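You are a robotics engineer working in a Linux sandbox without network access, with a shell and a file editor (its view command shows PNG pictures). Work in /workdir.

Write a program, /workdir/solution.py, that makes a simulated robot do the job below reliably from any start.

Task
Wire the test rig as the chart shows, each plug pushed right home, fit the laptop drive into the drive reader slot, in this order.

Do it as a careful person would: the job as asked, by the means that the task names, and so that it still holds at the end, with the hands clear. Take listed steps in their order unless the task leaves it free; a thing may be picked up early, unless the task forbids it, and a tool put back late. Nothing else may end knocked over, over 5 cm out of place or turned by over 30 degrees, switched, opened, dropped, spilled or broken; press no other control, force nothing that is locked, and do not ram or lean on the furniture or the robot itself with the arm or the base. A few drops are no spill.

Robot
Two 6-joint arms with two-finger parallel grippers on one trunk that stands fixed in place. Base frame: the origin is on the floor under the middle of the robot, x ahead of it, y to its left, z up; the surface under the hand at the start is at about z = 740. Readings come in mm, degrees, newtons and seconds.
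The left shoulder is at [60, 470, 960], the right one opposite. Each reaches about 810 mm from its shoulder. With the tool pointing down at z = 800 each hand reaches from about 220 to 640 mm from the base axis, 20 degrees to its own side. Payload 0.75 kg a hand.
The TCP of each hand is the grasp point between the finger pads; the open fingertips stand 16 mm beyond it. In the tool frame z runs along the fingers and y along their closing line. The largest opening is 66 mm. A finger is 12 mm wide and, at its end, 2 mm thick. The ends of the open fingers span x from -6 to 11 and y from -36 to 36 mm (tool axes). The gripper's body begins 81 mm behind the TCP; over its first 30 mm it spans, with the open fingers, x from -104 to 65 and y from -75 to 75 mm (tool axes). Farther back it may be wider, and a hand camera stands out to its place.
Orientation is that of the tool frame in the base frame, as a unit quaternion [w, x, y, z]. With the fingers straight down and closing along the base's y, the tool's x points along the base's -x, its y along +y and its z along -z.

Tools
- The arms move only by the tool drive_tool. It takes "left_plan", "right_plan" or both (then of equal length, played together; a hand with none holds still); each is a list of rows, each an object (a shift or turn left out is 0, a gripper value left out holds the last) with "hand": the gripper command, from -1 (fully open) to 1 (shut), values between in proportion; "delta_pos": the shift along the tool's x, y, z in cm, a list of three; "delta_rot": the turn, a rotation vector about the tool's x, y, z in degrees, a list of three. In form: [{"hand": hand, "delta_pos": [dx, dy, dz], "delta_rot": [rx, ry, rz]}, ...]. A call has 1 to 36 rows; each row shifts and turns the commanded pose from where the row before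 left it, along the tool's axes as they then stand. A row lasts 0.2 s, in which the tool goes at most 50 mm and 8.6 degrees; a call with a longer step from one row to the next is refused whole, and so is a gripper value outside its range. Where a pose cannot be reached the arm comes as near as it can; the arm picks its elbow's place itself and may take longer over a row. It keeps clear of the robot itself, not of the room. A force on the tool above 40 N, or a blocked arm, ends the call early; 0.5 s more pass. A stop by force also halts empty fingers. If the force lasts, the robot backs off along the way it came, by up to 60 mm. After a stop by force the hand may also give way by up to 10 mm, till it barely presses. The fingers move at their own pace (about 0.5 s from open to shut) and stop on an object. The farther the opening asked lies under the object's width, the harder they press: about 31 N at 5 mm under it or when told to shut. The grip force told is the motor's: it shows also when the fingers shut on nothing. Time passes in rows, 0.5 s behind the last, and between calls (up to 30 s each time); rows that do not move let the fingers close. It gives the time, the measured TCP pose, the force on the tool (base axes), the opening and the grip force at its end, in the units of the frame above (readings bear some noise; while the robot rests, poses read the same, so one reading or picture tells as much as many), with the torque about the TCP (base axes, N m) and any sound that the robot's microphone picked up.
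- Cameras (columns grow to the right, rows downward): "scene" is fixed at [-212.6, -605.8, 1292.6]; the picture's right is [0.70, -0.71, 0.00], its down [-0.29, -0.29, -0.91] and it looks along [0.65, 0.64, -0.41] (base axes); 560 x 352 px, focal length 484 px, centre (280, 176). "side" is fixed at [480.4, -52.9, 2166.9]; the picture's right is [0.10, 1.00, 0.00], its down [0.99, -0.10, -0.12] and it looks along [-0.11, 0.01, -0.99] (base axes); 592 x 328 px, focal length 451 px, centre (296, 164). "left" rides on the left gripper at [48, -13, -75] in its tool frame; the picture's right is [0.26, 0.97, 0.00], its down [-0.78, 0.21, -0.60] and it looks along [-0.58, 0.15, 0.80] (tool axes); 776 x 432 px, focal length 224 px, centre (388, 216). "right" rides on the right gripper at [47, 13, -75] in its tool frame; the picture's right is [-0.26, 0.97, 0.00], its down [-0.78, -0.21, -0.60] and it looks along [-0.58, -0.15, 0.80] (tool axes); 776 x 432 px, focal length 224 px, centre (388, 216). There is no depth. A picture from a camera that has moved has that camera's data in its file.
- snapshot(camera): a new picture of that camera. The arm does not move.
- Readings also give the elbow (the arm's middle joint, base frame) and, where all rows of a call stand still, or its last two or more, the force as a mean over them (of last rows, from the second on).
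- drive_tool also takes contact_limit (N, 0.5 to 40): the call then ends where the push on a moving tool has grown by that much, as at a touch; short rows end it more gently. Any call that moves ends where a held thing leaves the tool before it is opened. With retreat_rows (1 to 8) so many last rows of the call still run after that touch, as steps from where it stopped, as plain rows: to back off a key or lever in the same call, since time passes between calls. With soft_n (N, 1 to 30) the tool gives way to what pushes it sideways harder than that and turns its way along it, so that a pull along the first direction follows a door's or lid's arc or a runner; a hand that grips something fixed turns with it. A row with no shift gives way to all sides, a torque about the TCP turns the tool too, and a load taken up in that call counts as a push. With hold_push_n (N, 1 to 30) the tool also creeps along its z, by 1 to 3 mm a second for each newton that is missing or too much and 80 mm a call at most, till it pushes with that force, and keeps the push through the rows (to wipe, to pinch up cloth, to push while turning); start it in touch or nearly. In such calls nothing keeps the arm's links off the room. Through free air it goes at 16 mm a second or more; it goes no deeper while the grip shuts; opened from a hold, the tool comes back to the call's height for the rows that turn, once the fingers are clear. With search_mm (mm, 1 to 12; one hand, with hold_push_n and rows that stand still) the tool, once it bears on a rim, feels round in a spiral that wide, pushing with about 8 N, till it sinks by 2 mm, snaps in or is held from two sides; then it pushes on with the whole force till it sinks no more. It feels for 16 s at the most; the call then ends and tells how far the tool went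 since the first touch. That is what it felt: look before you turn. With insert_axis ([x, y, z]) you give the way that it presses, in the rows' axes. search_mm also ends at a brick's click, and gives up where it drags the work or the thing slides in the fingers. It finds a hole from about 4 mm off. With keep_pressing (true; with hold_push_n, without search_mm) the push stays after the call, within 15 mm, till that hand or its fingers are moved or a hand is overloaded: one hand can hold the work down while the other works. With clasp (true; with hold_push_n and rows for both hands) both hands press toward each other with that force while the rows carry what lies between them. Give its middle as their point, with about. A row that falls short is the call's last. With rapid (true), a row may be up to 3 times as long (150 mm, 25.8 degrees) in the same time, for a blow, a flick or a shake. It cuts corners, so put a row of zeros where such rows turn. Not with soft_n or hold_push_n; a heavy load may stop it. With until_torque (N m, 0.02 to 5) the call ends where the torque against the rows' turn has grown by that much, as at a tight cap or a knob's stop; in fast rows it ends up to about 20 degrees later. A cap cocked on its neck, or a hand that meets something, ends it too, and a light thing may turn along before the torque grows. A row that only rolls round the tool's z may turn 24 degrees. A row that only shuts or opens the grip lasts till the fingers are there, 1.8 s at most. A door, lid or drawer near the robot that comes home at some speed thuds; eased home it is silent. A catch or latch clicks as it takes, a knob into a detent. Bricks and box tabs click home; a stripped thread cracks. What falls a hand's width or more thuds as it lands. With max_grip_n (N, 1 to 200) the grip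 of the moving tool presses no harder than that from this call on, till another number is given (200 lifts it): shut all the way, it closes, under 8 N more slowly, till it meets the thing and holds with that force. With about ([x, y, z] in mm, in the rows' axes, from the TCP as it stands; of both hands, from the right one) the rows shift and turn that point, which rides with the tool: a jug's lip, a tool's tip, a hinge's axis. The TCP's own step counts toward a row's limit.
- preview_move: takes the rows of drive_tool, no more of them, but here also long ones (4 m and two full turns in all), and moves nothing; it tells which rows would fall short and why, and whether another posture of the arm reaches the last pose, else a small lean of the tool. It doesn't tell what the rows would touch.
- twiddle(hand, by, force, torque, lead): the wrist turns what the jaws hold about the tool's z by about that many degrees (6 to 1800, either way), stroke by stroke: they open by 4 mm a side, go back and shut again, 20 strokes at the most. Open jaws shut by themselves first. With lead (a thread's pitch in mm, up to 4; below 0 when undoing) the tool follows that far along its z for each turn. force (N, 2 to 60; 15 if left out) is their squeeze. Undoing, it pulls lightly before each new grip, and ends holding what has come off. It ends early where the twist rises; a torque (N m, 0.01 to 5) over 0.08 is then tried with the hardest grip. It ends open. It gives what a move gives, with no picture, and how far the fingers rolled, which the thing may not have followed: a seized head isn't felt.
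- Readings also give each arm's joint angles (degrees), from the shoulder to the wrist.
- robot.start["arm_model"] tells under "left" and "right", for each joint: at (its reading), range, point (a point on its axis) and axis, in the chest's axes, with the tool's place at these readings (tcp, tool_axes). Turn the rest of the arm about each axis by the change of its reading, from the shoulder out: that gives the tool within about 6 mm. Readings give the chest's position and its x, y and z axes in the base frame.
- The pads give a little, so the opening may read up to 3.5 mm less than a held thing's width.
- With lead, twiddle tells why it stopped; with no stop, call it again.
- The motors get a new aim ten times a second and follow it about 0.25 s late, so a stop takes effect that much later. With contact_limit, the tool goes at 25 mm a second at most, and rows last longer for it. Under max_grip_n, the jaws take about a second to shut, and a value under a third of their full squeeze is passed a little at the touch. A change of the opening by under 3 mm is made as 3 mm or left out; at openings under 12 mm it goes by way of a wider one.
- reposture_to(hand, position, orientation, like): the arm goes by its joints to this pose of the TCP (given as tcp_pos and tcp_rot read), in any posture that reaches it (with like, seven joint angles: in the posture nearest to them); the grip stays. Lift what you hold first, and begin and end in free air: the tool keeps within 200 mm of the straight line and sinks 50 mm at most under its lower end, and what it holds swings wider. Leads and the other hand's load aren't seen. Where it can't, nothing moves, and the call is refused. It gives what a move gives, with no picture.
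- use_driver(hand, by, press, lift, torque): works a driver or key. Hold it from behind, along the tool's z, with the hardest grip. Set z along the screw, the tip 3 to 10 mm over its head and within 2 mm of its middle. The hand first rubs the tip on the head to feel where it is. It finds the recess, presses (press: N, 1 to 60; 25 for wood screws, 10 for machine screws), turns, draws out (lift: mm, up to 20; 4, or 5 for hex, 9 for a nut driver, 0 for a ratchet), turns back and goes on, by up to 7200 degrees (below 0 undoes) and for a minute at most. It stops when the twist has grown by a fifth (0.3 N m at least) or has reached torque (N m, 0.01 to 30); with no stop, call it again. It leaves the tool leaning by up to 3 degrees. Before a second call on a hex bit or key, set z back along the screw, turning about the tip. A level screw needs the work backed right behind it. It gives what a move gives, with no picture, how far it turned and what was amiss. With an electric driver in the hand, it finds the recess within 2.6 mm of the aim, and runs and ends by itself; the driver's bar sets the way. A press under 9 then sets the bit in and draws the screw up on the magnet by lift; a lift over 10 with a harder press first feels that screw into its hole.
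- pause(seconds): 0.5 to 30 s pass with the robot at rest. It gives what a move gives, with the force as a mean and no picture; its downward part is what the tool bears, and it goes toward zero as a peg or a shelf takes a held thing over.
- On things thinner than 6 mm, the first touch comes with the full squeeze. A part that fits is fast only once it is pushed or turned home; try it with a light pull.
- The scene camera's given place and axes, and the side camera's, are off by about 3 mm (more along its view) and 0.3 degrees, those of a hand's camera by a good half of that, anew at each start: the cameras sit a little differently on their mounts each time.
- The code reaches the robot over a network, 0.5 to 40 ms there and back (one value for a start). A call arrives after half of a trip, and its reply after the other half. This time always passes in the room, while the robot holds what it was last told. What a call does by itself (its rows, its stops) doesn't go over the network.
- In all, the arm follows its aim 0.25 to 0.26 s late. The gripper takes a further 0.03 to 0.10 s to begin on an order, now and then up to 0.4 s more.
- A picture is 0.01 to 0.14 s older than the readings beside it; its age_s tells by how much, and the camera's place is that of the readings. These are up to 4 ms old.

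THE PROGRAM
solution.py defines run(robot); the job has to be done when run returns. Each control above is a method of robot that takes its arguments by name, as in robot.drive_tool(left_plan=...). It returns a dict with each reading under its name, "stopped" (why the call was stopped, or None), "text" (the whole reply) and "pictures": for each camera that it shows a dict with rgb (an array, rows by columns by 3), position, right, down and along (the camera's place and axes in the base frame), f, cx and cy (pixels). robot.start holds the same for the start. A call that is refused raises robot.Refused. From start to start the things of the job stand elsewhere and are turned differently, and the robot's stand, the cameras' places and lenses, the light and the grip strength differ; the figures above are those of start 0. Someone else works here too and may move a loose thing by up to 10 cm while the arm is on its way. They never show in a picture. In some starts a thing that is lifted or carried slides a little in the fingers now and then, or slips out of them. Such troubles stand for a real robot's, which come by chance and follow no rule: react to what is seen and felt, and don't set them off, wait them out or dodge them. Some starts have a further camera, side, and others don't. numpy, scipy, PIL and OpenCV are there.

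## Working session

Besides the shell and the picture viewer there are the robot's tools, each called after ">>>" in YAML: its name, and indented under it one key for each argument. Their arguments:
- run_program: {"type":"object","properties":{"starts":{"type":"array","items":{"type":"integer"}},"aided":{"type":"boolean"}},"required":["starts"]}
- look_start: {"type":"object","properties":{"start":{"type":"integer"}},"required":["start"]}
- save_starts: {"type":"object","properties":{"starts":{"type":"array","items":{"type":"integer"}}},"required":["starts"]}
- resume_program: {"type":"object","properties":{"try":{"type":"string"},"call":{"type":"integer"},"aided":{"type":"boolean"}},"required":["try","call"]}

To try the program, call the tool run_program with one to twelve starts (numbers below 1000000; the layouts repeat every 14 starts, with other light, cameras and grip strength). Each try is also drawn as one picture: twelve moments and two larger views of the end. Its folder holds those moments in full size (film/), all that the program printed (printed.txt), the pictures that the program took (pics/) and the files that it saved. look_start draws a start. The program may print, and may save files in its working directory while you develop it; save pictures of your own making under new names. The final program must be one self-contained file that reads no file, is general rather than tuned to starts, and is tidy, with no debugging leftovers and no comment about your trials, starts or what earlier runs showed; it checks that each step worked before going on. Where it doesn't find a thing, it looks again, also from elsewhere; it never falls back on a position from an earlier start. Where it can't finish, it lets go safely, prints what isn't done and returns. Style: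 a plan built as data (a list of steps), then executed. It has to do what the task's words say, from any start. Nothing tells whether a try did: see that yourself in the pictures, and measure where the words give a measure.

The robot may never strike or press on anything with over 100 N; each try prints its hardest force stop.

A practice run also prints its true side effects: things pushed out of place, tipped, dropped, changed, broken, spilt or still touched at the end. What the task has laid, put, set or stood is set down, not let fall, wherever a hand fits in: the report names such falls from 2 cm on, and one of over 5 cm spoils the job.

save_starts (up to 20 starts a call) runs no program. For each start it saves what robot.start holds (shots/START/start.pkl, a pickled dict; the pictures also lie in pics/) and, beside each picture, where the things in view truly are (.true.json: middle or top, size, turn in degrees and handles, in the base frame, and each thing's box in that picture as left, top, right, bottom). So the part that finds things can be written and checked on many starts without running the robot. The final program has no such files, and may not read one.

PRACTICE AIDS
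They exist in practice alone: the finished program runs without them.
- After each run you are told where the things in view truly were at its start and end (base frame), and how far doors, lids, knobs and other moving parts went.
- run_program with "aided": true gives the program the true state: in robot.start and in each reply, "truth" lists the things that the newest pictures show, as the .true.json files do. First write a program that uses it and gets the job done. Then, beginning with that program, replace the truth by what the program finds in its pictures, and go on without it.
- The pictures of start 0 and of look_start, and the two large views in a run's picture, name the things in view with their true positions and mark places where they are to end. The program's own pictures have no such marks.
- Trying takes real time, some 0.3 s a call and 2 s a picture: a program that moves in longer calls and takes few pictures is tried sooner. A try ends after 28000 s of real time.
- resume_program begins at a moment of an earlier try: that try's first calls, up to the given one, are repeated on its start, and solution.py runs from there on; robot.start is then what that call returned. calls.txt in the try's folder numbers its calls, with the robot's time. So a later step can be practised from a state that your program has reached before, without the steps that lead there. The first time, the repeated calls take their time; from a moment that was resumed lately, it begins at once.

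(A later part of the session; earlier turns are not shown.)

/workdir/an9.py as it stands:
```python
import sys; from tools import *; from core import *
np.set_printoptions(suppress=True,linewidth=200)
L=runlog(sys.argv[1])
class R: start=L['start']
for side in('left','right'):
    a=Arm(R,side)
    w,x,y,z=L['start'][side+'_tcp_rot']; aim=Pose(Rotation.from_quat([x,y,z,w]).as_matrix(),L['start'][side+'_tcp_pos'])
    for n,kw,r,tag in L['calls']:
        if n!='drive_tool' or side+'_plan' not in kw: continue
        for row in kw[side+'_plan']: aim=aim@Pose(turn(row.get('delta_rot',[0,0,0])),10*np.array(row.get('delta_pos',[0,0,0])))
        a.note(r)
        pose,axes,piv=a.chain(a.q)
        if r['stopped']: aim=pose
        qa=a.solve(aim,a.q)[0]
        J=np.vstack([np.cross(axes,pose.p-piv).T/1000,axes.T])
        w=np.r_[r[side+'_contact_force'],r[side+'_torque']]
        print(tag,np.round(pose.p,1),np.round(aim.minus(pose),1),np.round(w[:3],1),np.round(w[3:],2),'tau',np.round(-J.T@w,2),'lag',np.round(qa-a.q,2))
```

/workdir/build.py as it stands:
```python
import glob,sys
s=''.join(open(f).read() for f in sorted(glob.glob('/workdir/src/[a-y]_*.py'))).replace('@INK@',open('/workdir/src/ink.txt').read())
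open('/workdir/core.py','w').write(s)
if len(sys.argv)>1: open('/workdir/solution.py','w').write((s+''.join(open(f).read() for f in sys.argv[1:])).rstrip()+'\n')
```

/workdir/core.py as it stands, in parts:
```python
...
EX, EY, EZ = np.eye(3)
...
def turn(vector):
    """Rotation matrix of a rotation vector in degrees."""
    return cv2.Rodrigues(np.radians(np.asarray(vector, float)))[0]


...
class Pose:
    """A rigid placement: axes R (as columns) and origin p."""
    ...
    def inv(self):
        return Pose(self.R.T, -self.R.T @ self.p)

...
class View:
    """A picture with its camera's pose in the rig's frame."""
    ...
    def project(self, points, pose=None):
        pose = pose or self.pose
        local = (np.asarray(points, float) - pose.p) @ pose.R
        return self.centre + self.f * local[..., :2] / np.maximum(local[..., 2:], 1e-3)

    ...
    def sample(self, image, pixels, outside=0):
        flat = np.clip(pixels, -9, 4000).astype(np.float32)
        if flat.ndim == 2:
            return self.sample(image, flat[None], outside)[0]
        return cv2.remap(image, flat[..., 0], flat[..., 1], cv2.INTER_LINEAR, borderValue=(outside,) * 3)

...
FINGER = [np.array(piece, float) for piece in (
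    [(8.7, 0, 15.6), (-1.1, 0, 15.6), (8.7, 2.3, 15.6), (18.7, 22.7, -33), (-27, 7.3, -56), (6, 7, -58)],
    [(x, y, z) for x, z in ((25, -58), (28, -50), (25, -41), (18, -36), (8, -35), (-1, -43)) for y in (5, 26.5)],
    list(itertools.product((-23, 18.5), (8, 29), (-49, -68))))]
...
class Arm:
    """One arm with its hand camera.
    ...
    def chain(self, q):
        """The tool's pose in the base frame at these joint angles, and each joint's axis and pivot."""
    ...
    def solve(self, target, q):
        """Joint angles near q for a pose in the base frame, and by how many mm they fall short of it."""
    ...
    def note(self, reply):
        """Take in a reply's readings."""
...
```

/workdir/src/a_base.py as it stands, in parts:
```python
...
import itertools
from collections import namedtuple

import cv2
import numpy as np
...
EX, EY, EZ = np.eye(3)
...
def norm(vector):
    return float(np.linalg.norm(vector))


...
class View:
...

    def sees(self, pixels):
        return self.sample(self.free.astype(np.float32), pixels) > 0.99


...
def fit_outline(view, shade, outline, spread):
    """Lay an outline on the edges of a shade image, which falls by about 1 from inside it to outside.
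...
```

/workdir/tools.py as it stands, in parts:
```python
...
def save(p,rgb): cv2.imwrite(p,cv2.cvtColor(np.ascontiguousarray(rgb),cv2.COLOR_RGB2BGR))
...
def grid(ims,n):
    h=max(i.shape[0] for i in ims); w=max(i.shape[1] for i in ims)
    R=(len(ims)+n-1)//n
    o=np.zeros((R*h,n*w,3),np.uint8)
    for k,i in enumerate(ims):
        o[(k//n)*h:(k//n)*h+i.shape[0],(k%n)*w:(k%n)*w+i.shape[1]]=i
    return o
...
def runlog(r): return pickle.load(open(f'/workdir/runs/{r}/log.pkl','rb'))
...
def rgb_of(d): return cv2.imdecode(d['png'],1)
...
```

```bash
cd /workdir; python an9.py 015_start0
```

```text
None [ 389.9  229.7 1068.3] [-0.2  3.   1.8 -0.1 -0.1  0. ] [ 5.2 -8.9  0.8] [0.01 0.1  0.01] tau [-1.68 -0.88  2.27  0.81  1.52  0.01] lag [-0.25 -0.63  0.36 -0.06 -0.15 -0.15]
fingers [420.6 230.3 870.8] [ 1.1 -1.  -4.6  0.5  0.5  0.1] [-4.4  5.   2.9] [ 0.09 -0.08  0.18] tau [ 0.93  0.6  -1.62 -0.47 -0.93 -0.05] lag [-0.02  0.96 -0.61  0.54 -0.   -0.56]
cal [409.9 102.4 828.3] [-1.7 -1.4 -4.8  0.4  0.2 -0.2] [-5.8 11.2  1.7] [-0.25 -0.05 -0.24] tau [ 1.55 -0.57 -3.75 -0.42 -1.89  0.06] lag [ 0.28  0.7  -0.23 -0.14  0.05  0.16]
cal [463.8  86.6 792. ] [ 1.5  0.2 -5.4 -0.   0.2 -0.1] [-8.1  9.9  2.9] [ 0.25 -0.03  0.13] tau [ 1.02 -0.73 -3.8  -0.48 -2.29  0.03] lag [-0.22  0.74 -0.27 -0.17 -0.52  0.09]
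press [474.   85.9 791.9] [ 1.3  0.9 -5.3  0.2  0.1  0. ] [-8.6  9.9  2.8] [-0.07 -0.02 -0.05] tau [ 0.74 -0.57 -3.62 -0.54 -1.96  0.  ] lag [-0.17  0.72 -0.25 -0.3  -0.26  0.21]
press [479.7  85.8 791.5] [ 1.6  1.  -4.8  0.2  0.1  0. ] [-8.5 10.5  2.6] [-0.11 -0.07 -0.13] tau [ 1.01 -0.69 -3.73 -0.45 -2.01  0.05] lag [-0.19  0.7  -0.33 -0.2  -0.16  0.06]
press [481.2  85.1 791.2] [ 1.6  1.7 -4.6  0.2  0.1  0.1] [-8.  10.8  2.1] [-0.21 -0.07 -0.15] tau [ 1.32 -0.88 -3.77 -0.46 -1.98  0.01] lag [-0.24  0.6  -0.19 -0.18 -0.18  0.05]
press [482.7  85.7 790.7] [ 1.6  1.1 -4.1  0.2  0.1  0. ] [-8.8  9.6  2.7] [-0.11 -0.06 -0.11] tau [ 0.57 -0.55 -3.51 -0.5  -1.86  0.03] lag [-0.2   0.6  -0.31 -0.1  -0.11 -0.04]
press [484.   85.3 790.5] [ 1.8  1.5 -3.9  0.2  0.1  0.2] [-9.3 10.7  3.6] [-0.16 -0.06 -0.14] tau [ 0.82 -0.2  -3.58 -0.47 -2.01  0.03] lag [-0.23  0.59 -0.35 -0.04 -0.   -0.06]
press [484.4  85.1 790.5] [ 2.9  1.7 -3.9  0.2 -0.   0. ] [-14.   14.7   6.4] [-0.21 -0.07 -0.16] tau [ 0.69  0.4  -4.74 -0.68 -2.8   0.02] lag [-0.33  0.61 -0.32 -0.31 -0.24  0.03]
press [484.4  85.1 790.5] [ 4.4  1.7 -3.9  0.2 -0.1  0. ] [-15.   13.1   5.5] [-0.18 -0.05 -0.17] tau [-0.39 -0.04 -4.85 -0.86 -2.55  0.04] lag [-0.46  0.76 -0.6  -0.24 -0.23 -0.19]
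press [484.5  85.  790.5] [ 5.8  1.7 -3.9  0.1 -0.3 -0.1] [-17.5  15.4   7.3] [-0.15 -0.04 -0.14] tau [-0.34  0.38 -5.46 -0.96 -3.08  0.03] lag [-0.57  0.84 -0.69 -0.48 -0.4  -0.13]
press [484.5  85.1 790.5] [ 5.8  3.2 -3.9  0.1 -0.3 -0.1] [-13.3   9.8   6.9] [-0.14 -0.01 -0.04] tau [-1.    1.31 -3.21 -0.74 -1.96 -0.05] lag [-0.67  0.66 -0.29 -0.7  -0.64  0.01]
press [484.5  85.1 790.4] [ 5.8  4.7 -3.8  0.1 -0.3 -0.1] [-8.1  2.6  7.9] [0.11 0.13 0.19] tau [-1.82  3.1  -0.13 -0.37 -0.75 -0.1 ] lag [-0.79  0.46  0.07 -0.8  -0.83  0.09]
press [484.5  85.1 790.4] [ 5.8  3.2 -3.8  0.1 -0.3 -0.1] [-13.6   8.6   6.9] [-0.08  0.   -0.07] tau [-1.66  1.38 -3.01 -0.75 -1.77  0.01] lag [-0.68  0.64 -0.3  -0.64 -0.63 -0.02]
press [484.5  85.1 790.4] [ 5.8  1.7 -3.8  0.1 -0.3 -0.2] [-17.7  14.6   6.9] [-0.17 -0.03 -0.15] tau [-0.77  0.24 -5.41 -1.03 -2.93  0.03] lag [-0.56  0.81 -0.62 -0.6  -0.5  -0.13]
press [484.5  85.  790.4] [ 5.8  0.3 -3.7  0.1 -0.4 -0.3] [-19.1  16.9   9.1] [-0.19 -0.08 -0.16] tau [-0.34  1.08 -5.58 -0.95 -3.35  0.03] lag [-0.46  0.93 -0.81 -0.66 -0.52 -0.13]
press [484.6  84.9 790.4] [ 5.7 -1.1 -3.7 -0.1 -0.5 -0.6] [-21.4  19.8   9.9] [-0.18 -0.03 -0.13] tau [ 0.03  0.87 -6.62 -1.12 -4.02  0.01] lag [-0.4   0.97 -0.88 -0.66 -0.75 -0.24]
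press [484.7  84.8 790.4] [ 5.6  0.5 -3.7 -0.1 -0.5 -0.6] [-17.6  13.7   9.3] [-0.03  0.03 -0.01] tau [-0.97  1.59 -4.52 -0.93 -2.94 -0.01] lag [-0.53  0.74 -0.42 -0.83 -1.02 -0.12]
press [484.7  84.8 790.3] [ 5.6  1.9 -3.7 -0.1 -0.5 -0.6] [-12.5   5.5   9.9] [0.25 0.17 0.32] tau [-2.16  3.25 -1.35 -0.66 -1.61 -0.13] lag [-0.65  0.54 -0.02 -0.97 -1.26 -0.  ]
press [484.6  84.8 790.3] [ 5.7  2.  -2.2 -0.2 -0.5 -0.5] [-12.2   6.    7.5] [0.16 0.08 0.18] tau [-1.97  1.98 -2.05 -0.69 -1.59 -0.06] lag [-0.64  0.38 -0.05 -0.83 -1.09 -0.1 ]
press [484.6  84.7 790.3] [ 5.7  2.1 -0.7 -0.3 -0.5 -0.4] [-10.9   6.6   7. ] [0.12 0.04 0.11] tau [-1.29  1.81 -2.03 -0.54 -1.6  -0.03] lag [-0.65  0.19 -0.01 -0.69 -0.99 -0.12]
press [484.6  84.8 790.3] [ 5.7  2.  -2.2 -0.3 -0.5 -0.4] [-10.8   5.7   7.7] [0.15 0.12 0.18] tau [-1.56  2.26 -1.62 -0.57 -1.49 -0.07] lag [-0.64  0.38 -0.03 -0.84 -1.12  0.08]
press [484.7  84.8 790.3] [ 5.6  2.  -3.7 -0.3 -0.5 -0.4] [-12.9   7.2   9.4] [0.26 0.16 0.3 ] tau [-1.61  2.7  -2.05 -0.68 -1.96 -0.11] lag [-0.64  0.55 -0.03 -0.99 -1.23  0.27]
press [484.7  84.7 790.2] [ 5.6  2.1 -5.  -0.2 -0.4 -0.4] [-12.9   6.   10.2] [0.3  0.18 0.34] tau [-2.08  3.26 -1.52 -0.67 -1.77 -0.12] lag [-0.64  0.73 -0.09 -1.05 -1.25  0.3 ]
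press [484.7  84.7 790.2] [ 5.6  2.  -6.6 -0.1 -0.4 -0.5] [-14.1   8.1  11.4] [0.27 0.19 0.36] tau [-1.63  3.55 -1.95 -0.7  -2.17 -0.15] lag [-0.64  0.91 -0.12 -1.19 -1.36  0.38]
press [484.7  84.7 790.1] [ 5.6  2.  -5.  -0.1 -0.4 -0.5] [-14.2   7.6   9.8] [0.27 0.18 0.31] tau [-1.93  2.71 -2.33 -0.79 -2.08 -0.11] lag [-0.64  0.72 -0.1  -1.04 -1.23  0.18]
press [484.6  84.6 790.1] [ 5.7  2.1 -3.4 -0.2 -0.4 -0.4] [-17.3  14.    8.7] [ 0.    0.02 -0.02] tau [-0.74  1.22 -4.74 -0.91 -3.01  0.02] lag [-0.66  0.53 -0.05 -0.91 -1.17  0.17]
press [484.6  84.6 790. ] [ 4.2  2.2 -3.4 -0.2 -0.4 -0.4] [-7.4  1.3  8.7] [0.27 0.15 0.29] tau [-2.01  3.66  0.48 -0.26 -0.67 -0.09] lag [-0.52  0.37  0.24 -1.07 -1.17  0.41]
press [484.4  84.4 789.8] [ 2.9  2.4 -3.2 -0.1 -0.3 -0.5] [-4.8 -2.   7.6] [0.37 0.18 0.35] tau [-2.35  3.66  1.48 -0.14 -0.1  -0.09] lag [-0.46  0.19  0.5  -0.93 -1.19  0.3 ]
press [484.2  83.9 789.4] [ 1.6  2.9 -2.8 -0.1 -0.2 -0.2] [-0.6 -4.5  3.9] [0.3  0.19 0.3 ] tau [-1.84  2.39  1.94 -0.02  0.51 -0.08] lag [-0.36  0.05  0.64 -0.79 -0.91  0.54]
press [484.3  83.7 789.2] [ 0.   3.1 -2.6 -0.  -0.  -0. ] [ 2.4 -6.4  2.3] [0.34 0.09 0.26] tau [-1.53  2.09  2.63  0.25  0.92 -0.03] lag [-0.23 -0.09  0.81 -0.67 -0.68  0.64]
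press [483.7  84.1 788.2] [-0.9  2.7 -1.6 -0.   0.  -0. ] [ 4.9 -7.4  1.2] [0.26 0.1  0.21] tau [-1.03  1.93  3.15  0.4   1.24 -0.03] lag [-0.14 -0.25  0.87 -0.5  -0.57  0.55]
press [482.6  86.3 786.1] [-1.3  0.5  0.5 -0.2 -0.1 -0.2] [ 5.7 -7.   0.1] [0.24 0.12 0.22] tau [-0.55  1.37  2.9   0.38  1.17 -0.05] lag [ 0.04 -0.38  0.73 -0.48 -0.54  0.49]
press [481.5  87.4 784.5] [-1.7 -0.6  2.1 -0.3 -0.2 -0.3] [ 6.5 -7.2 -0.2] [0.26 0.12 0.22] tau [-0.33  1.31  3.03  0.46  1.2  -0.04] lag [ 0.15 -0.53  0.68 -0.41 -0.47  0.38]
press [479.8  88.2 782.9] [-1.5 -1.4  3.7 -0.5 -0.3 -0.4] [ 5.7 -8.8 -1.8] [0.25 0.09 0.24] tau [-1.28  0.59  2.84  0.25  1.47 -0.06] lag [ 0.17 -0.69  0.67 -0.41 -0.53  0.44]
press [463.1  90.1 774.7] [ 0.2 -3.3 12.  -1.3 -0.9 -0.3] [  8.8 -11.2  -6.6] [0.25 0.06 0.17] tau [-1.   -1.2   2.94  0.34  1.98 -0.  ] lag [ 0.15 -1.59  0.76 -0.55 -0.61  0.65]
away [379.4 330.2 946.5] [-1.8  3.5  1.   0.6 -0.3  0.1] [ 8.6 -5.4 -1.6] [-0.2  -0.22 -0.15] tau [-0.67 -0.12  2.96  0.26  1.85  0.02] lag [ 0.02 -0.65  0.48 -0.89  0.49  0.43]
away [ 390.5 -229.2 1065.9] [-0.5  0.8 -6.8 -0.7  0.4  0.1] [ 0.7 -0.4  5. ] [0.1  0.18 0.26] tau [ 0.04  1.87  1.8   0.68 -0.1  -0.01] lag [ 0.12  0.7   0.45 -0.25 -0.05  0.46]
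fingers [ 421.6 -230.2  869.4] [ 0.4  1.4 -5.1  0.1  0.6  0.2] [-7.  -6.5  3.1] [-0.17 -0.21 -0.16] tau [ 0.83  0.44 -2.58 -0.62 -1.11  0.03] lag [-0.17  0.79 -0.27 -0.28 -0.63  0.31]
cal [ 418.2 -103.7  831. ] [-1.8  2.1 -2.4  0.   0.4  0.2] [-4.6 -9.6  1.9] [ 0.26 -0.05  0.17] tau [ 1.58 -0.16 -2.92 -0.29 -1.63 -0.  ] lag [ 0.2   0.34 -0.22  0.45 -0.12 -0.26]
cal [468.  -83.7 793.5] [ 0.7  1.3 -3.1  0.5  0.3  0.3] [-7.7 -9.9  2.5] [-0.09 -0.03 -0.02] tau [ 1.09 -0.75 -3.63 -0.42 -2.18  0.03] lag [-0.21  0.35 -0.1   0.44 -0.87 -0.4 ]
press [478.  -83.  792.9] [ 0.7  0.6 -2.6  0.3  0.3  0.2] [ -8.  -10.3   3.8] [ 0.14 -0.08  0.16] tau [ 1.05  0.12 -3.12 -0.29 -1.96  0.06] lag [-0.19  0.33 -0.2   0.5  -0.47 -0.46]
press [484.1 -83.1 792.7] [ 0.6  0.7 -2.4  0.3  0.3  0.1] [ -8.7 -11.2   3.4] [ 0.19 -0.1   0.19] tau [ 1.19 -0.23 -3.54 -0.34 -2.12  0.06] lag [-0.17  0.31 -0.2   0.52 -0.44 -0.4 ]
press [484.9 -83.6 792.9] [ 1.3  1.2 -2.6  0.4  0.3  0.1] [-8.1 -9.6  2.6] [ 0.17 -0.14  0.18] tau [ 0.77 -0.4  -3.23 -0.34 -1.82  0.06] lag [-0.2   0.45 -0.45  0.63 -0.41 -0.53]
press [486.4 -83.  793.2] [ 1.3  0.7 -2.9  0.3  0.3  0.2] [ -8.6 -10.3   2.8] [ 0.23 -0.11  0.16] tau [ 0.9  -0.4  -3.41 -0.41 -1.94  0.01] lag [-0.24  0.44 -0.37  0.6  -0.42 -0.62]
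press [486.8 -83.1 792.8] [ 2.4  0.8 -2.5  0.4  0.2  0.2] [-11.  -12.5   4.4] [ 0.16 -0.09  0.16] tau [ 0.92 -0.1  -4.06 -0.47 -2.48  0.05] lag [-0.31  0.46 -0.43  0.42 -0.58 -0.52]
press [487.1 -82.8 792.8] [ 3.6  0.5 -2.5  0.5 -0.1  0.4] [-16.5 -15.7   7.2] [ 0.15 -0.06  0.15] tau [ 0.17  0.48 -5.2  -0.8  -3.27  0.04] lag [-0.42  0.43 -0.23 -0.02 -1.05 -0.34]
press [487.1 -82.6 792.7] [ 5.1  0.3 -2.4  0.6 -0.2  0.1] [-17.7 -14.6   7.7] [-0.26  0.05 -0.11] tau [-0.51  0.39 -5.4  -0.92 -3.59  0.05] lag [-0.53  0.58 -0.53 -0.04 -0.94 -0.19]
press [487.2 -82.5 792.6] [ 6.5  0.2 -2.3  0.6 -0.3  0.2] [-18.1 -14.3   9.1] [-0.14  0.   -0.07] tau [-0.83  1.31 -4.84 -0.88 -3.39  0.01] lag [-0.64  0.7  -0.77  0.01 -0.92 -0.44]
press [487.1 -82.5 792.7] [ 6.6  1.7 -2.4  0.5 -0.4  0.3] [-23.5 -20.5  11. ] [ 0.14 -0.03  0.11] tau [-0.46  1.25 -6.78 -1.18 -4.43  0.02] lag [-0.51  0.88 -1.05 -0.15 -0.82 -0.4 ]
press [487.1 -82.2 792.5] [ 6.6  2.9 -2.2  0.6 -0.5  0.6] [-24.4 -22.6  11.2] [ 0.16 -0.04  0.1 ] tau [ 0.09  1.02 -7.42 -1.21 -4.88 -0.  ] lag [-0.44  0.91 -1.14 -0.22 -0.95 -0.45]
press [487.2 -82.1 792.5] [ 6.5  1.3 -2.2  0.6 -0.5  0.6] [-20.  -14.7  11. ] [-0.08  0.04 -0.01] tau [-1.47  2.16 -4.71 -0.97 -3.45  0.03] lag [-0.55  0.68 -0.66 -0.39 -1.24 -0.37]
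press [487.2 -82.1 792.4] [ 6.5 -0.2 -2.1  0.6 -0.5  0.6] [-15.2  -8.2  11.9] [-0.32  0.23 -0.33] tau [-2.06  3.72 -2.02 -0.75 -2.38 -0.11] lag [-0.66  0.49 -0.29 -0.48 -1.41 -0.27]
press [487.3 -81.4 791.9] [ 6.4 -2.4 -1.6  0.5 -0.5  0.5] [-11.1  -1.9  11.2] [-0.38  0.22 -0.36] tau [-3.14  4.53  0.24 -0.52 -1.07 -0.1 ] lag [-0.78  0.23  0.12 -0.59 -1.43 -0.2 ]
press [487.3 -81.  791.5] [ 6.4 -4.3 -1.2  0.4 -0.4  0.2] [-8.8  0.   9.8] [-0.3   0.22 -0.34] tau [-3.08  4.29  0.84 -0.45 -0.56 -0.13] lag [-0.9   0.04  0.37 -0.54 -1.31 -0.13]
press [487.3 -80.9 791.5] [ 6.4 -2.9 -1.2  0.4 -0.4  0.2] [-10.4  -2.3  10.6] [-0.22  0.17 -0.28] tau [-2.78  4.37  0.25 -0.48 -0.94 -0.12] lag [-0.78  0.24 -0.04 -0.41 -1.04 -0.22]
press [487.2 -80.9 791.4] [ 6.5 -1.4 -1.1  0.4 -0.4  0.2] [-15.9 -10.4   9. ] [0.05 0.02 0.03] tau [-1.77  2.11 -3.25 -0.82 -2.34 -0.  ] lag [-0.68  0.42 -0.43 -0.28 -0.83 -0.31]
press [487.2 -80.9 791.5] [ 6.5 -1.4  0.3  0.4 -0.4  0.1] [-14.7  -9.8   8. ] [ 0.2  -0.07  0.11] tau [-1.64  1.92 -2.97 -0.75 -2.02 -0.01] lag [-0.68  0.26 -0.43 -0.18 -0.71 -0.41]
press [487.2 -80.9 791.5] [ 6.5 -1.4  1.8  0.5 -0.4  0.1] [-13.8  -8.8   6.3] [ 0.17 -0.08  0.14] tau [-1.75  1.16 -3.08 -0.76 -1.84  0.03] lag [-0.68  0.08 -0.4  -0.06 -0.62 -0.48]
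press [487.2 -80.9 791.5] [ 6.5 -1.4  0.3  0.4 -0.4  0.1] [-14.6  -8.9   7.5] [0.05 0.03 0.02] tau [-1.9   1.58 -3.06 -0.83 -2.05 -0.01] lag [-0.67  0.25 -0.39 -0.24 -0.75 -0.28]
press [487.2 -80.9 791.5] [ 6.5 -1.4 -1.2  0.4 -0.4  0.1] [-13.6  -9.7   8.8] [-0.02  0.06 -0.03] tau [-1.12  2.26 -2.71 -0.63 -2.22 -0.02] lag [-0.67  0.42 -0.4  -0.37 -0.88 -0.11]
press [487.3 -80.9 791.4] [ 6.4 -1.4 -2.6  0.4 -0.4  0.1] [-15.   -7.8  10.6] [-0.16  0.17 -0.2 ] tau [-2.3   3.21 -2.12 -0.8  -2.09 -0.09] lag [-0.66  0.58 -0.39 -0.49 -1.    0.06]
press [487.3 -80.9 791.4] [ 6.4 -1.4 -4.1  0.4 -0.4  0.2] [-16.4  -8.6  12.7] [-0.25  0.19 -0.28] tau [-2.42  4.07 -2.05 -0.8  -2.37 -0.1 ] lag [-0.68  0.75 -0.4  -0.54 -1.13  0.03]
press [487.5 -81.  791.5] [ 6.2 -1.3 -2.7  0.4 -0.4  0.2] [-16.1  -9.2  11.5] [-0.15  0.08 -0.19] tau [-2.14  3.49 -2.37 -0.76 -2.35 -0.08] lag [-0.66  0.58 -0.39 -0.4  -1.   -0.13]
press [487.5 -81.  791.6] [ 6.2 -1.3 -1.3  0.4 -0.4  0.2] [-15.7 -10.   11.1] [ 0.03  0.   -0.05] tau [-1.78  3.39 -2.43 -0.69 -2.26 -0.06] lag [-0.66  0.41 -0.38 -0.28 -0.88 -0.3 ]
press [487.5 -81.  791.5] [ 4.7 -1.3 -1.2  0.4 -0.4  0.2] [-10.7  -3.8   9.9] [-0.18  0.18 -0.22] tau [-2.32  3.77 -0.4  -0.51 -1.2  -0.09] lag [-0.53  0.24 -0.05 -0.42 -0.95 -0.01]
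press [487.4 -81.  791.5] [ 3.3 -1.3 -1.2  0.4 -0.3  0.2] [-6.3  0.6  8.3] [-0.3   0.18 -0.26] tau [-2.45  3.8   1.09 -0.23 -0.34 -0.06] lag [-0.44  0.08  0.22 -0.37 -0.99  0.1 ]
press [487.2 -80.6 791.1] [ 2.  -1.7 -0.8  0.4 -0.1 -0. ] [-1.   3.4  4.2] [-0.24  0.14 -0.22] tau [-1.62  2.46  1.73 -0.    0.39 -0.06] lag [-0.37 -0.07  0.36 -0.15 -0.75  0.17]
press [487.1 -80.5 790.4] [ 0.6 -1.8 -0.1  0.4  0.  -0.2] [1.8 5.6 2.8] [-0.27  0.13 -0.2 ] tau [-1.49  2.24  2.45  0.18  0.87 -0.02] lag [-0.25 -0.25  0.52 -0.07 -0.54  0.29]
press [486.1 -83.3 787.6] [ 0.1  1.   2.7  0.6 -0.1 -0. ] [5.2 6.9 0.4] [-0.21  0.11 -0.16] tau [-0.77  1.48  2.84  0.35  1.25 -0.02] lag [-0.04 -0.42  0.26  0.13 -0.43  0.15]
press [485.6 -84.2 786.5] [-0.9  1.8  3.8  0.7 -0.1  0. ] [ 5.1  6.5 -0.6] [-0.19  0.15 -0.2 ] tau [-0.6   0.85  2.4   0.23  1.14 -0.07] lag [ 0.09 -0.57  0.33  0.18 -0.37  0.17]
press [485.  -85.3 785. ] [-1.8  2.9  5.3  0.7 -0.2  0.3] [ 5.3  7.1 -1.1] [-0.21  0.12 -0.21] tau [-0.77  0.69  2.46  0.22  1.23 -0.06] lag [ 0.22 -0.78  0.41  0.23 -0.38  0.03]
press [483.  -85.2 784.6] [-1.3  2.8  5.8  0.8 -0.3  0.2] [ 6.   6.9 -0.8] [-0.12  0.1  -0.11] tau [-0.5   1.    2.74  0.35  1.35 -0.03] lag [ 0.19 -0.82  0.43  0.11 -0.44  0.18]
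press [466.1 -88.3 773.6] [ 0.6  5.8 16.8  1.8 -0.9  0.2] [ 9.5 12.  -6.3] [-0.23  0.1  -0.2 ] tau [-1.05 -0.86  3.35  0.33  2.22 -0.05] lag [ 0.21 -2.    0.47  0.12 -0.5   0.19]
away [ 383.2 -332.9  948.5] [-1.1 -1.3  2.6  0.2 -0.3 -0.1] [ 7.4  6.  -1.6] [-0.02 -0.06  0.05] tau [-0.98 -0.41  2.46  0.14  1.6   0.06] lag [-0.1  -0.73  0.25  0.13  0.08 -0.11]
```

```bash
cd /workdir; cat > an10.py <<'E'
import sys; from tools import *; from core import *
np.set_printoptions(suppress=True,linewidth=200,precision=2)
L=runlog(sys.argv[1])
class R: start=L['start']
for side in('left','right'):
    a=Arm(R,side); D=[]
    w,x,y,z=L['start'][side+'_tcp_rot']; aim=Pose(Rotation.from_quat([x,y,z,w]).as_matrix(),L['start'][side+'_tcp_pos'])
    for n,kw,r,tag in L['calls']:
        if n!='drive_tool' or side+'_plan' not in kw: continue
        for row in kw[side+'_plan']: aim=aim@Pose(turn(row.get('delta_rot',[0,0,0])),10*np.array(row.get('delta_pos',[0,0,0])))
        a.note(r)
        pose,axes,piv=a.chain(a.q)
        qa=a.solve(aim,a.q)[0]
        J=np.vstack([np.cross(axes,pose.p-piv).T/1000,axes.T])
        w=np.r_[r[side+'_contact_force'],r[side+'_torque']]
        if tag=='press': D.append((J,w,qa-a.q,a.q.copy()))
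    print(side); print(D[10][0]); print(piv, axes)
    for name in ('ls','first3','full'):
        A=[];b=[]
        for (J,w,l,q),(J2,w2,l2,q2) in zip(D[:-2],D[1:-1]):
            M={'ls':np.linalg.pinv(J[:3].T),'first3':np.c_[np.linalg.inv(J[:3,:3].T),np.zeros((3,3))],'full':np.linalg.inv(J.T)[:3]}[name]
            A.append(-M*(l2-l)); b.append((w2-w)[:3])
        A=np.vstack(A); b=np.concatenate(b); k=np.linalg.lstsq(A,b,rcond=None)[0]
        print(name,k,'Nm/deg',np.degrees(k),'rms',np.std(A@k-b),np.std(b))
E
python an10.py 015_start0
```

```text
left
[[-0.39 -0.11 -0.22 -0.1  -0.02  0.  ]
 [-0.42  0.13  0.27 -0.02  0.2   0.  ]
 [-0.   -0.57 -0.32 -0.07 -0.02  0.  ]
 [ 0.    0.77  0.77 -0.51  0.82 -0.56]
 [ 0.    0.63  0.63  0.62  0.15  0.02]
 [-1.    0.    0.    0.59  0.55  0.83]]
[[  60.    470.1   912.1 ]
 [  60.    470.1   960.1 ]
 [  48.01  477.78 1265.59]
 [ 191.46  385.64 1161.05]
 [ 263.22  339.6  1108.68]
 [ 324.13  334.66 1023.64]] [[ 0.    0.   -1.  ]
 [ 0.54  0.84  0.  ]
 [ 0.54  0.84 -0.  ]
 [-0.72  0.46  0.52]
 [ 0.69  0.55  0.46]
 [-0.58  0.05  0.81]]
ls [    5.84    -0.11     7.87    -4.87     4.27 -2369.7 ] Nm/deg [    334.76      -6.26     450.82    -279.09     244.64 -135773.71] rms 2.0048998308055266 3.149003993854648
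first3 [4.04 0.63 4.32 0.   0.   0.  ] Nm/deg [231.19  36.27 247.59   0.     0.     0.  ] rms 2.1527921894222595 3.149003993854648
full [ 3.11  1.81  2.93  1.71 -0.7   0.17] Nm/deg [178.41 103.7  167.62  97.88 -40.32   9.59] rms 2.004029424617464 3.149003993854648
right
[[-0.39 -0.11 -0.21 -0.11 -0.04  0.  ]
 [ 0.43 -0.13 -0.26  0.03 -0.19 -0.  ]
 [ 0.   -0.57 -0.32 -0.07 -0.02  0.  ]
 [ 0.   -0.77 -0.77  0.53 -0.82  0.53]
 [ 0.    0.64  0.64  0.64  0.23 -0.  ]
 [ 1.    0.    0.   -0.56 -0.52 -0.85]]
[[  60.   -469.9   912.  ]
 [  60.   -469.9   960.1 ]
 [  50.53 -475.75 1265.78]
 [ 197.16 -385.42 1164.2 ]
 [ 270.56 -340.24 1113.38]
 [ 329.59 -336.44 1026.85]] [[ 0.    0.    1.  ]
 [-0.52  0.85  0.  ]
 [-0.52  0.85 -0.  ]
 [ 0.73  0.45 -0.51]
 [-0.67  0.6  -0.43]
 [ 0.56  0.04 -0.83]]
ls [   1.96    0.9     5.59   17.42    2.14 2577.32] Nm/deg [   112.4      51.69    320.1     997.85    122.72 147669.58] rms 1.7197968919971893 2.7248593294203123
first3 [3.92 2.34 2.36 0.   0.   0.  ] Nm/deg [224.39 134.24 135.01   0.     0.     0.  ] rms 1.9816189220980602 2.7248593294203123
full [ 1.25  3.13  1.34 -5.26  3.32  1.89] Nm/deg [  71.83  179.07   76.74 -301.55  190.48  108.32] rms 1.766667886338333 2.7248593294203123
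```

```bash
cd /workdir; cat > dat.py <<'E'
from tools import *; import core; from core import *
import glob
np.set_printoptions(suppress=True,linewidth=200,precision=2)
def mkview(d,pose=None):
    v=View(dict(rgb=rgb_of(d),f=d['f'],cx=d['cx'],cy=d['cy']),pose or Pose(*d['pose']))
    hidden=np.zeros(v.grey.shape,np.uint8); m=Pose(*d['mount'])
    for piece,side in itertools.product(FINGER,(-1,1)):
        px=v.project((piece+EY*d['opening']/2)*[1,side,1],m)
        cv2.fillConvexPoly(hidden,cv2.convexHull(np.round(px.clip(-3000,3000)).astype(np.int32)),1)
    v.free=cv2.dilate(hidden,np.ones((3,3),np.uint8))==0; v.located=d['located']; v.d=d
    return v
def things(L,truth=None):
    T={}
    for t in L['start']['truth']: T.setdefault(t['name'],[]).append(t)
    O=np.array([T['drive reader slot'][0]['top'][0]-44,T['drive reader slot'][0]['top'][1],742.5])
    if truth is not None:
        T={}
        for t in truth: T.setdefault(t['name'],[]).append(t)
    return T,O
RUNS13=['013_start112','013_start113','013_start100','013_start104','013_start107']
E
cat > an11.py <<'E'
from dat import *
ims=[]
for r in RUNS13[:3]:
  L=runlog(r); T,O=things(L)
  for col,h in (('black',11),('red',12),('blue',10),('green',13)):
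    ts=sorted(T[col+' plug'],key=lambda t:-t['centre'][1])
    ds=[d for d in L['views'] if d['tag']==col+' above']
    t,d=ts[0],ds[0]; v=mkview(d)
    P=Pose(turn(EZ*(t['yaw']+90)),np.array(t['centre'])-O)
    if r==RUNS13[0]: print(t)
    for z in (-2.5+h,-2.5+h/2):
        X,Y=np.meshgrid(np.arange(35,-45,-.2),np.arange(16,-16,-.2),indexing='ij')
        W=P(np.stack([X,Y,0*X],-1)); W[...,2]=z
        im=(255*(v.sample(v.rgb,v.project(W))/255)**.7).astype('u1')
        for x in range(-40,35,10): cv2.line(im,(0,int((35-x)*5)),(15 if x else 160,int((35-x)*5)),(255,255,0))
        cv2.line(im,(80,0),(80,12),(255,255,0)); ims.append(im)
save('tmp/f.png',grid(ims,8))
E
python an11.py
```

```text
{'name': 'black plug', 'centre': [475.0, 318.0, 745.0], 'size': [20.0, 11.0, 51.0], 'yaw': -113.0, 'tilt': 90, 'foot_top_z': [740.0, 751.0]}
{'name': 'red plug', 'centre': [446.0, 156.0, 746.0], 'size': [12.0, 12.0, 50.0], 'yaw': -118.0, 'tilt': 90, 'foot_top_z': [740.0, 752.0]}
{'name': 'blue plug', 'centre': [457.0, -129.0, 745.0], 'size': [16.0, 10.0, 49.0], 'yaw': -94.0, 'tilt': 90, 'foot_top_z': [740.0, 750.0]}
{'name': 'green plug', 'centre': [466.0, -178.0, 746.0], 'size': [15.0, 13.0, 51.0], 'yaw': -100.0, 'tilt': 90, 'foot_top_z': [740.0, 753.0]}
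```

View /workdir/tmp/f.png

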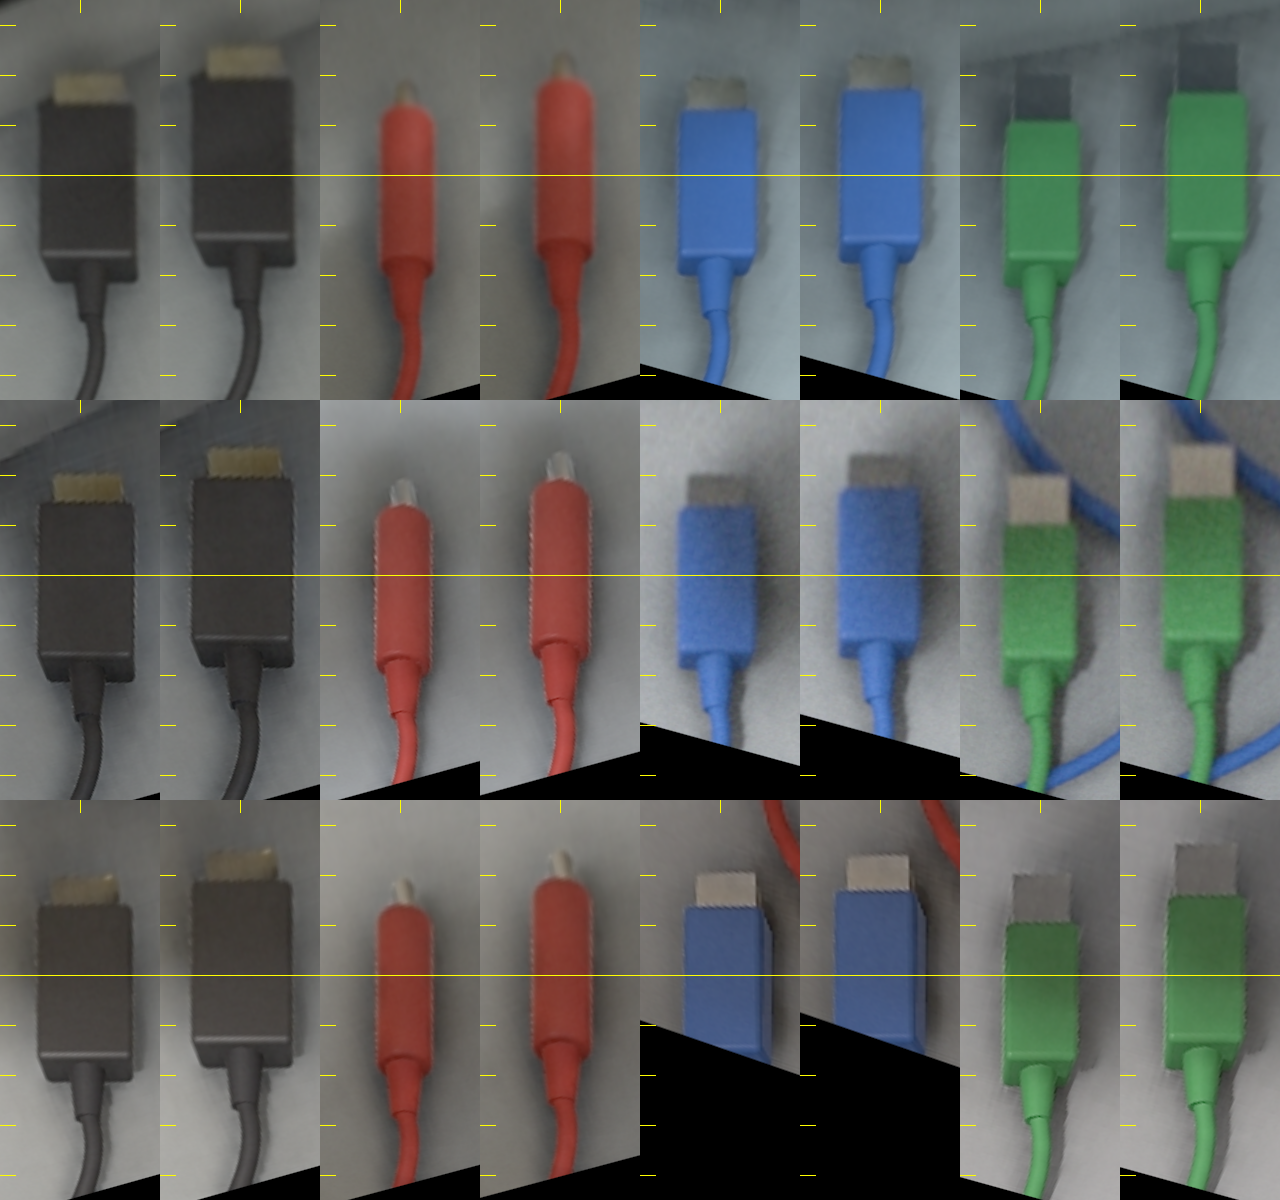

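```bash
cd /workdir; cat > an12.py <<'E'
from dat import *
for col,h in (('black',11),('red',12),('blue',10),('green',13)):
  for r in RUNS13:
    L=runlog(r); T,O=things(L)
    ts=sorted(T[col+' plug'],key=lambda t:-t['centre'][1])
    ds=[d for d in L['views'] if d['tag']==col+' above']
    t,d=ts[0],ds[0]; v=mkview(d)
    P=Pose(turn(EZ*(t['yaw']+90)),np.array(t['centre'])-O); P.p[2]=-2.5
    def at(pts): return np.median(v.sample(v.rgb,v.project(P(np.array(pts,float)))),0)
    top=at([(x,y,h) for x in range(-8,8,2) for y in(-2,0,2)])
    rear=at([(-14,y,z) for y in(-5,5) for z in (3,4,5,6)])
    tab=at([(x,y,0) for x in range(-30,10,3) for y in(-40,-30,30,40)])
    sh=[at([(x,y,0) for x in range(-12,8,2)]) for y in(-13,13)]
    print(col,top,rear,tab,'ratio',top/tab,rear/tab,[round(float(s.mean()/tab.mean()),2) for s in sh])
E
python an12.py
```

```text
black [26.28 25.75 24.95] [22.22 22.32 22.3 ] [91.54 93.78 89.03] ratio [0.29 0.27 0.28] [0.24 0.24 0.25] [0.72, 0.71]
black [29.14 27.8  26.51] [18.66 18.58 18.79] [107.39 110.81 112.64] ratio [0.27 0.25 0.24] [0.17 0.17 0.17] [0.59, 0.57]
black [37.67 33.94 30.95] [32.44 30.97 29.28] [119.49 118.71 113.48] ratio [0.32 0.29 0.27] [0.27 0.26 0.26] [0.51, 0.75]
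black [36.96 34.   31.1 ] [23.95 24.09 24.08] [122.87 125.26 125.28] ratio [0.3  0.27 0.25] [0.19 0.19 0.19] [0.53, 0.62]
black [37.13 33.12 28.87] [32.94 30.64 29.63] [111.6  110.44 104.72] ratio [0.33 0.3  0.28] [0.3  0.28 0.28] [0.47, 0.74]
red [98.   30.98 23.3 ] [63.3  23.79 20.09] [ 98.52 100.3   93.71] ratio [0.99 0.31 0.25] [0.64 0.24 0.21] [0.78, 0.75]
red [114.65  40.27  34.  ] [77.04 21.75 18.9 ] [ 98.19 100.05  97.99] ratio [1.17 0.4  0.35] [0.78 0.22 0.19] [0.88, 0.82]
red [99.37 31.95 24.49] [66.38 17.66 13.38] [87.55 85.67 80.98] ratio [1.14 0.37 0.3 ] [0.76 0.21 0.17] [0.74, 0.92]
red [109.09  30.21  26.72] [96.17 27.87 24.17] [93.42 95.64 96.24] ratio [1.17 0.32 0.28] [1.03 0.29 0.25] [0.79, 0.8]
red [95.46 29.51 23.62] [86.15 26.3  21.15] [102.72 101.78  97.03] ratio [0.93 0.29 0.24] [0.84 0.26 0.22] [0.73, 0.82]
blue [ 36.    72.11 143.64] [ 22.86  50.96 105.72] [77.28 88.64 92.44] ratio [0.47 0.81 1.55] [0.3  0.57 1.14] [1.19, 0.95]
blue [ 37.86  62.16 114.93] [26.16 48.91 96.91] [123.84 127.66 129.35] ratio [0.31 0.49 0.89] [0.21 0.38 0.75] [0.43, 1.0]
blue [39.08 53.98 90.58] [ 7.27 11.02 19.3 ] [61.02 50.39 48.13] ratio [0.64 1.07 1.88] [0.12 0.22 0.4 ] [1.13, 1.18]
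blue [ 38.83  63.04 117.6 ] [0. 0. 0.] [0. 0. 0.] ratio [inf inf inf] [nan nan nan] [inf, inf]
blue [ 41.04  67.73 119.74] [ 40.2   72.1  140.31] [123.55 126.15 125.99] ratio [0.33 0.54 0.95] [0.33 0.57 1.11] [0.68, 0.95]
green [37.13 98.16 53.22] [27.88 77.06 41.44] [48.39 67.47 88.03] ratio [0.77 1.45 0.6 ] [0.58 1.14 0.47] [0.95, 1.17]
green [42.95 87.45 46.22] [35.02 85.97 44.16] [124.39 128.59 131.04] ratio [0.35 0.68 0.35] [0.28 0.67 0.34] [0.44, 0.83]
green [37.41 68.05 34.67] [35.59 74.5  37.42] [135.77 133.03 131.83] ratio [0.28 0.51 0.26] [0.26 0.56 0.28] [0.39, 0.87]
green [41.08 77.86 42.06] [32.79 74.3  40.58] [115.04 117.65 119.39] ratio [0.36 0.66 0.35] [0.29 0.63 0.34] [0.46, 0.95]
green [47.46 89.01 46.84] [28.15 66.73 32.54] [111.19 113.05 112.62] ratio [0.43 0.79 0.42] [0.25 0.59 0.29] [0.28, 1.07]/workdir/an12.py:14: RuntimeWarning: divide by zero encountered in divide
  print(col,top,rear,tab,'ratio',top/tab,rear/tab,[round(float(s.mean()/tab.mean()),2) for s in sh])
/workdir/an12.py:14: RuntimeWarning: invalid value encountered in divide
  print(col,top,rear,tab,'ratio',top/tab,rear/tab,[round(float(s.mean()/tab.mean()),2) for s in sh])
/workdir/an12.py:14: RuntimeWarning: divide by zero encountered in scalar divide
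  print(col,top,rear,tab,'ratio',top/tab,rear/tab,[round(float(s.mean()/tab.mean()),2) for s in sh])
```

```bash
cd /workdir; cat > src/d_plug.py <<'E'
# ---------------------------------------------------------------------------------------------- the plugs

TABLE = -2.5


class Plug:
    """A kind of plug. Its frame lies in the middle of its body's front face, with x towards the nose."""

    def __init__(self, tint, length, width, height, nose, corner=0.8, boot=(12.0, 3.6, 2.6)):
        self.tint, self.length, self.width, self.height, self.nose = np.float32(tint), length, width, height, nose
        self.round = corner > 3
        angles = np.radians(np.arange(7.5, 360, 15))
        ring = np.c_[0 * angles, np.cos(angles), np.sin(angles)]
        core = np.sign(ring) * [0, width / 2 - corner, height / 2 - corner]
        self.body = np.vstack([core + ring * (corner - inset) - EX * depth for depth, inset in
                               ((0, 0.8), (0.25, 0.25), (0.8, 0), (length - 0.8, 0), (length - 0.25, 0.25), (length, 0.8))])
        self.boot = np.vstack([ring * boot[1] - EX * length, ring * boot[2] - EX * (length + boot[0])])

    def shade(self, view):
        """An image that is about 1 higher on this plug than on the bench."""
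        return view.rgb / view.white @ self.tint

    def edges(self, view, pose):
        """Strokes along the outline of body and boot, in the plug's frame."""
        hulls = []
        for solid in (self.body, self.boot):
            pixels = view.project(pose(solid)).astype(np.float32)
            order = cv2.convexHull(pixels, returnPoints=False)[:, 0]
            hulls.append((solid[np.r_[order, order[0]]], pixels[np.r_[order, order[0]]]))
        found = []
        for (points, pixels), (_, other) in zip(hulls, hulls[::-1]):
            run = np.r_[0, np.cumsum(np.linalg.norm(np.diff(pixels, axis=0), axis=1))]
            stops = np.linspace(0, run[-1], int(np.clip(run[-1] / 2, 20, 80)), endpoint=False)[:, None] + [-1.5, 0, 0.02, 1.5]
            walk = np.stack([np.interp(stops, run, column, period=run[-1]) for column in points.T], -1)
            seen = view.project(pose(walk))
            straight = np.linalg.norm(seen[:, 3] - seen[:, 0], axis=1) > 2.92
            apart = np.array([cv2.pointPolygonTest(other, tuple(pixel), True) < -2 for pixel in seen[:, 1]])
            found.append(walk[straight & apart & (walk[:, 1, 0] > self.boot[-1, 0] + 1)][:, 1:3])
        return np.vstack(found)

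    def fit(self, view, pose, spread):
        """The pose that lays the outline on the picture, within so many mm and degrees along the plug's own axes."""
        edges = self.edges(view, pose)
        placed = lambda x: pose @ Pose(turn(x[3:]), x[:3])
        fit = fit_outline(view, self.shade(view), lambda x: view.project(placed(x)(edges)), np.array(spread, float))
        return placed(fit.x), fit


PLUGS = {"black": Plug([-0.55, -0.55, -0.55], 30, 20, 11, 9),
         "red": Plug([1.5, -0.75, -0.75], 28, 12, 12, 10, corner=6),
         "blue": Plug([-1.0, -0.5, 1.5], 28, 16, 10, 10),
         "green": Plug([-1.2, 2.4, -1.2], 26, 15, 13, 13)}

E
python - <<'E'
s=open('/workdir/src/a_base.py').read()
s=s.replace('''    def sees(self, pixels):''','''    @cached_property
    def white(self):
        """The colour of the bare bench top."""
        spots = np.array([(x, y, 0) for x in range(-190, -15, 8) for y in range(-150, 560, 8)], float)
        pixels = self.project(spots)
        colours = self.sample(self.rgb, pixels)[self.sees(pixels)]
        return np.median(colours, 0) if len(colours) > 10 else np.float32([110, 110, 110])

    def sees(self, pixels):''').replace("from collections import namedtuple\n","from collections import namedtuple\nfrom functools import cached_property\n")
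open('/workdir/src/a_base.py','w').write(s)
E
python build.py
cat >> dat.py <<'E'
def draw(v,plug,pose,fit=None,edges=None,k=4,size=(70,70),gamma=.7):
    c=v.project(pose([-plug.length*.6,0,0])).astype(int); x0,y0=c[0]-size[0],c[1]-size[1]
    im=cv2.warpAffine(v.rgb,np.float32([[k,0,-k*x0],[0,k,-k*y0]]),(2*k*size[0],2*k*size[1]),flags=cv2.INTER_CUBIC)
    im=np.ascontiguousarray((255*(im.clip(0,255)/255)**gamma).astype('u1'))
    e=plug.edges(v,pose) if edges is None else edges
    for i,p in enumerate(v.project(pose(e[:,0]))):
        f=1 if fit is None or len(fit.found)!=len(e) else fit.found[i]
        cv2.circle(im,tuple(np.round((p-[x0,y0])*k*8).astype(int)),10,(255,255,0) if f==1 else (255,0,255) if f==0 else (0,255,255),-1,cv2.LINE_AA,3)
    return im[::-1,::-1]
E
cat > an13.py <<'E'
from dat import *
ims=[]
for r in RUNS13[:3]:
  L=runlog(r); T,O=things(L)
  for col,plug in PLUGS.items():
    ts=sorted(T[col+' plug'],key=lambda t:-t['centre'][1])
    for tag in('above','near'):
      ds=[d for d in L['views'] if d['tag']==col+' '+tag]
      t,d=ts[0],ds[0]; v=mkview(d)
      P=Pose(turn(EZ*(t['yaw']+90)),np.array(t['centre'])-O)@Pose(p=[t['size'][2]/2-plug.nose,0,0]); P.p[2]=TABLE+plug.height/2
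      e=plug.edges(v,P); Q,fit=plug.fit(v,P,[3,3,.1,.3,.3,3])
      print(r,col,tag,fit.x,np.nanmean(fit.found).round(2))
      ims.append(draw(v,plug,Q,fit,e,k=3,size=(33,50)))
save('tmp/f.png',grid(ims,8))
E
python an13.py
```

```text
013_start112 black above [-1.56 -0.7  -0.01  0.21 -0.18  0.7 ] 0.66
013_start112 black near [-1.79 -0.77  0.04  0.23 -0.5   0.68] 0.85
013_start112 red above [-0.4  -0.89 -0.    0.02 -0.14 -0.01] 0.9
013_start112 red near [-0.61 -0.78 -0.    0.   -0.17 -0.37] 0.83
013_start112 blue above [-0.88 -0.09 -0.01 -0.32 -0.13 -0.72] 0.87
013_start112 blue near [-1.4  -0.11 -0.   -0.25 -0.32 -1.1 ] 0.79
013_start112 green above [-1.21 -1.3  -0.   -0.34 -0.08 -1.17] 0.79
013_start112 green near [-1.63 -1.35 -0.   -0.28 -0.1  -1.35] 0.77
013_start113 black above [-2.34 -0.56 -0.03  0.27 -0.17  0.2 ] 0.61
013_start113 black near [-1.91 -0.45  0.07  0.11 -0.42  0.49] 0.77
013_start113 red above [-0.49 -0.16  0.02  0.   -0.15 -0.39] 0.94
013_start113 red near [-0.79 -0.07  0.01  0.   -0.21 -0.18] 0.85
013_start113 blue above [-0.28  0.59 -0.03 -0.33 -0.17  0.04] 0.92
013_start113 blue near [-0.67  0.7  -0.   -0.12 -0.22  0.01] 0.88
013_start113 green above [-1.93 -0.13 -0.02 -0.42 -0.11 -0.4 ] 0.94
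013_start113 green near [-2.21 -0.04 -0.05 -0.42 -0.16 -0.17] 0.95
013_start100 black above [-2.23 -0.42  0.01  0.28 -0.29  0.65] 0.85
013_start100 black near [-2.74 -0.22  0.03  0.28 -0.42  0.73] 0.76
013_start100 red above [-0.4  -0.36  0.01  0.01 -0.1  -0.19] 0.92
013_start100 red near [-0.89 -0.29  0.01 -0.01 -0.14 -0.21] 0.89
013_start100 blue above [-0.33 -0.13 -0.04  0.16 -0.11  0.29] 1.0
013_start100 blue near [-0.16  0.14 -0.    0.02 -0.01  0.23] 0.88
013_start100 green above [-1.5  -0.77 -0.02 -0.36 -0.09 -0.98] 0.92
013_start100 green near [-1.86 -0.64 -0.   -0.35 -0.18 -0.61] 0.9
```

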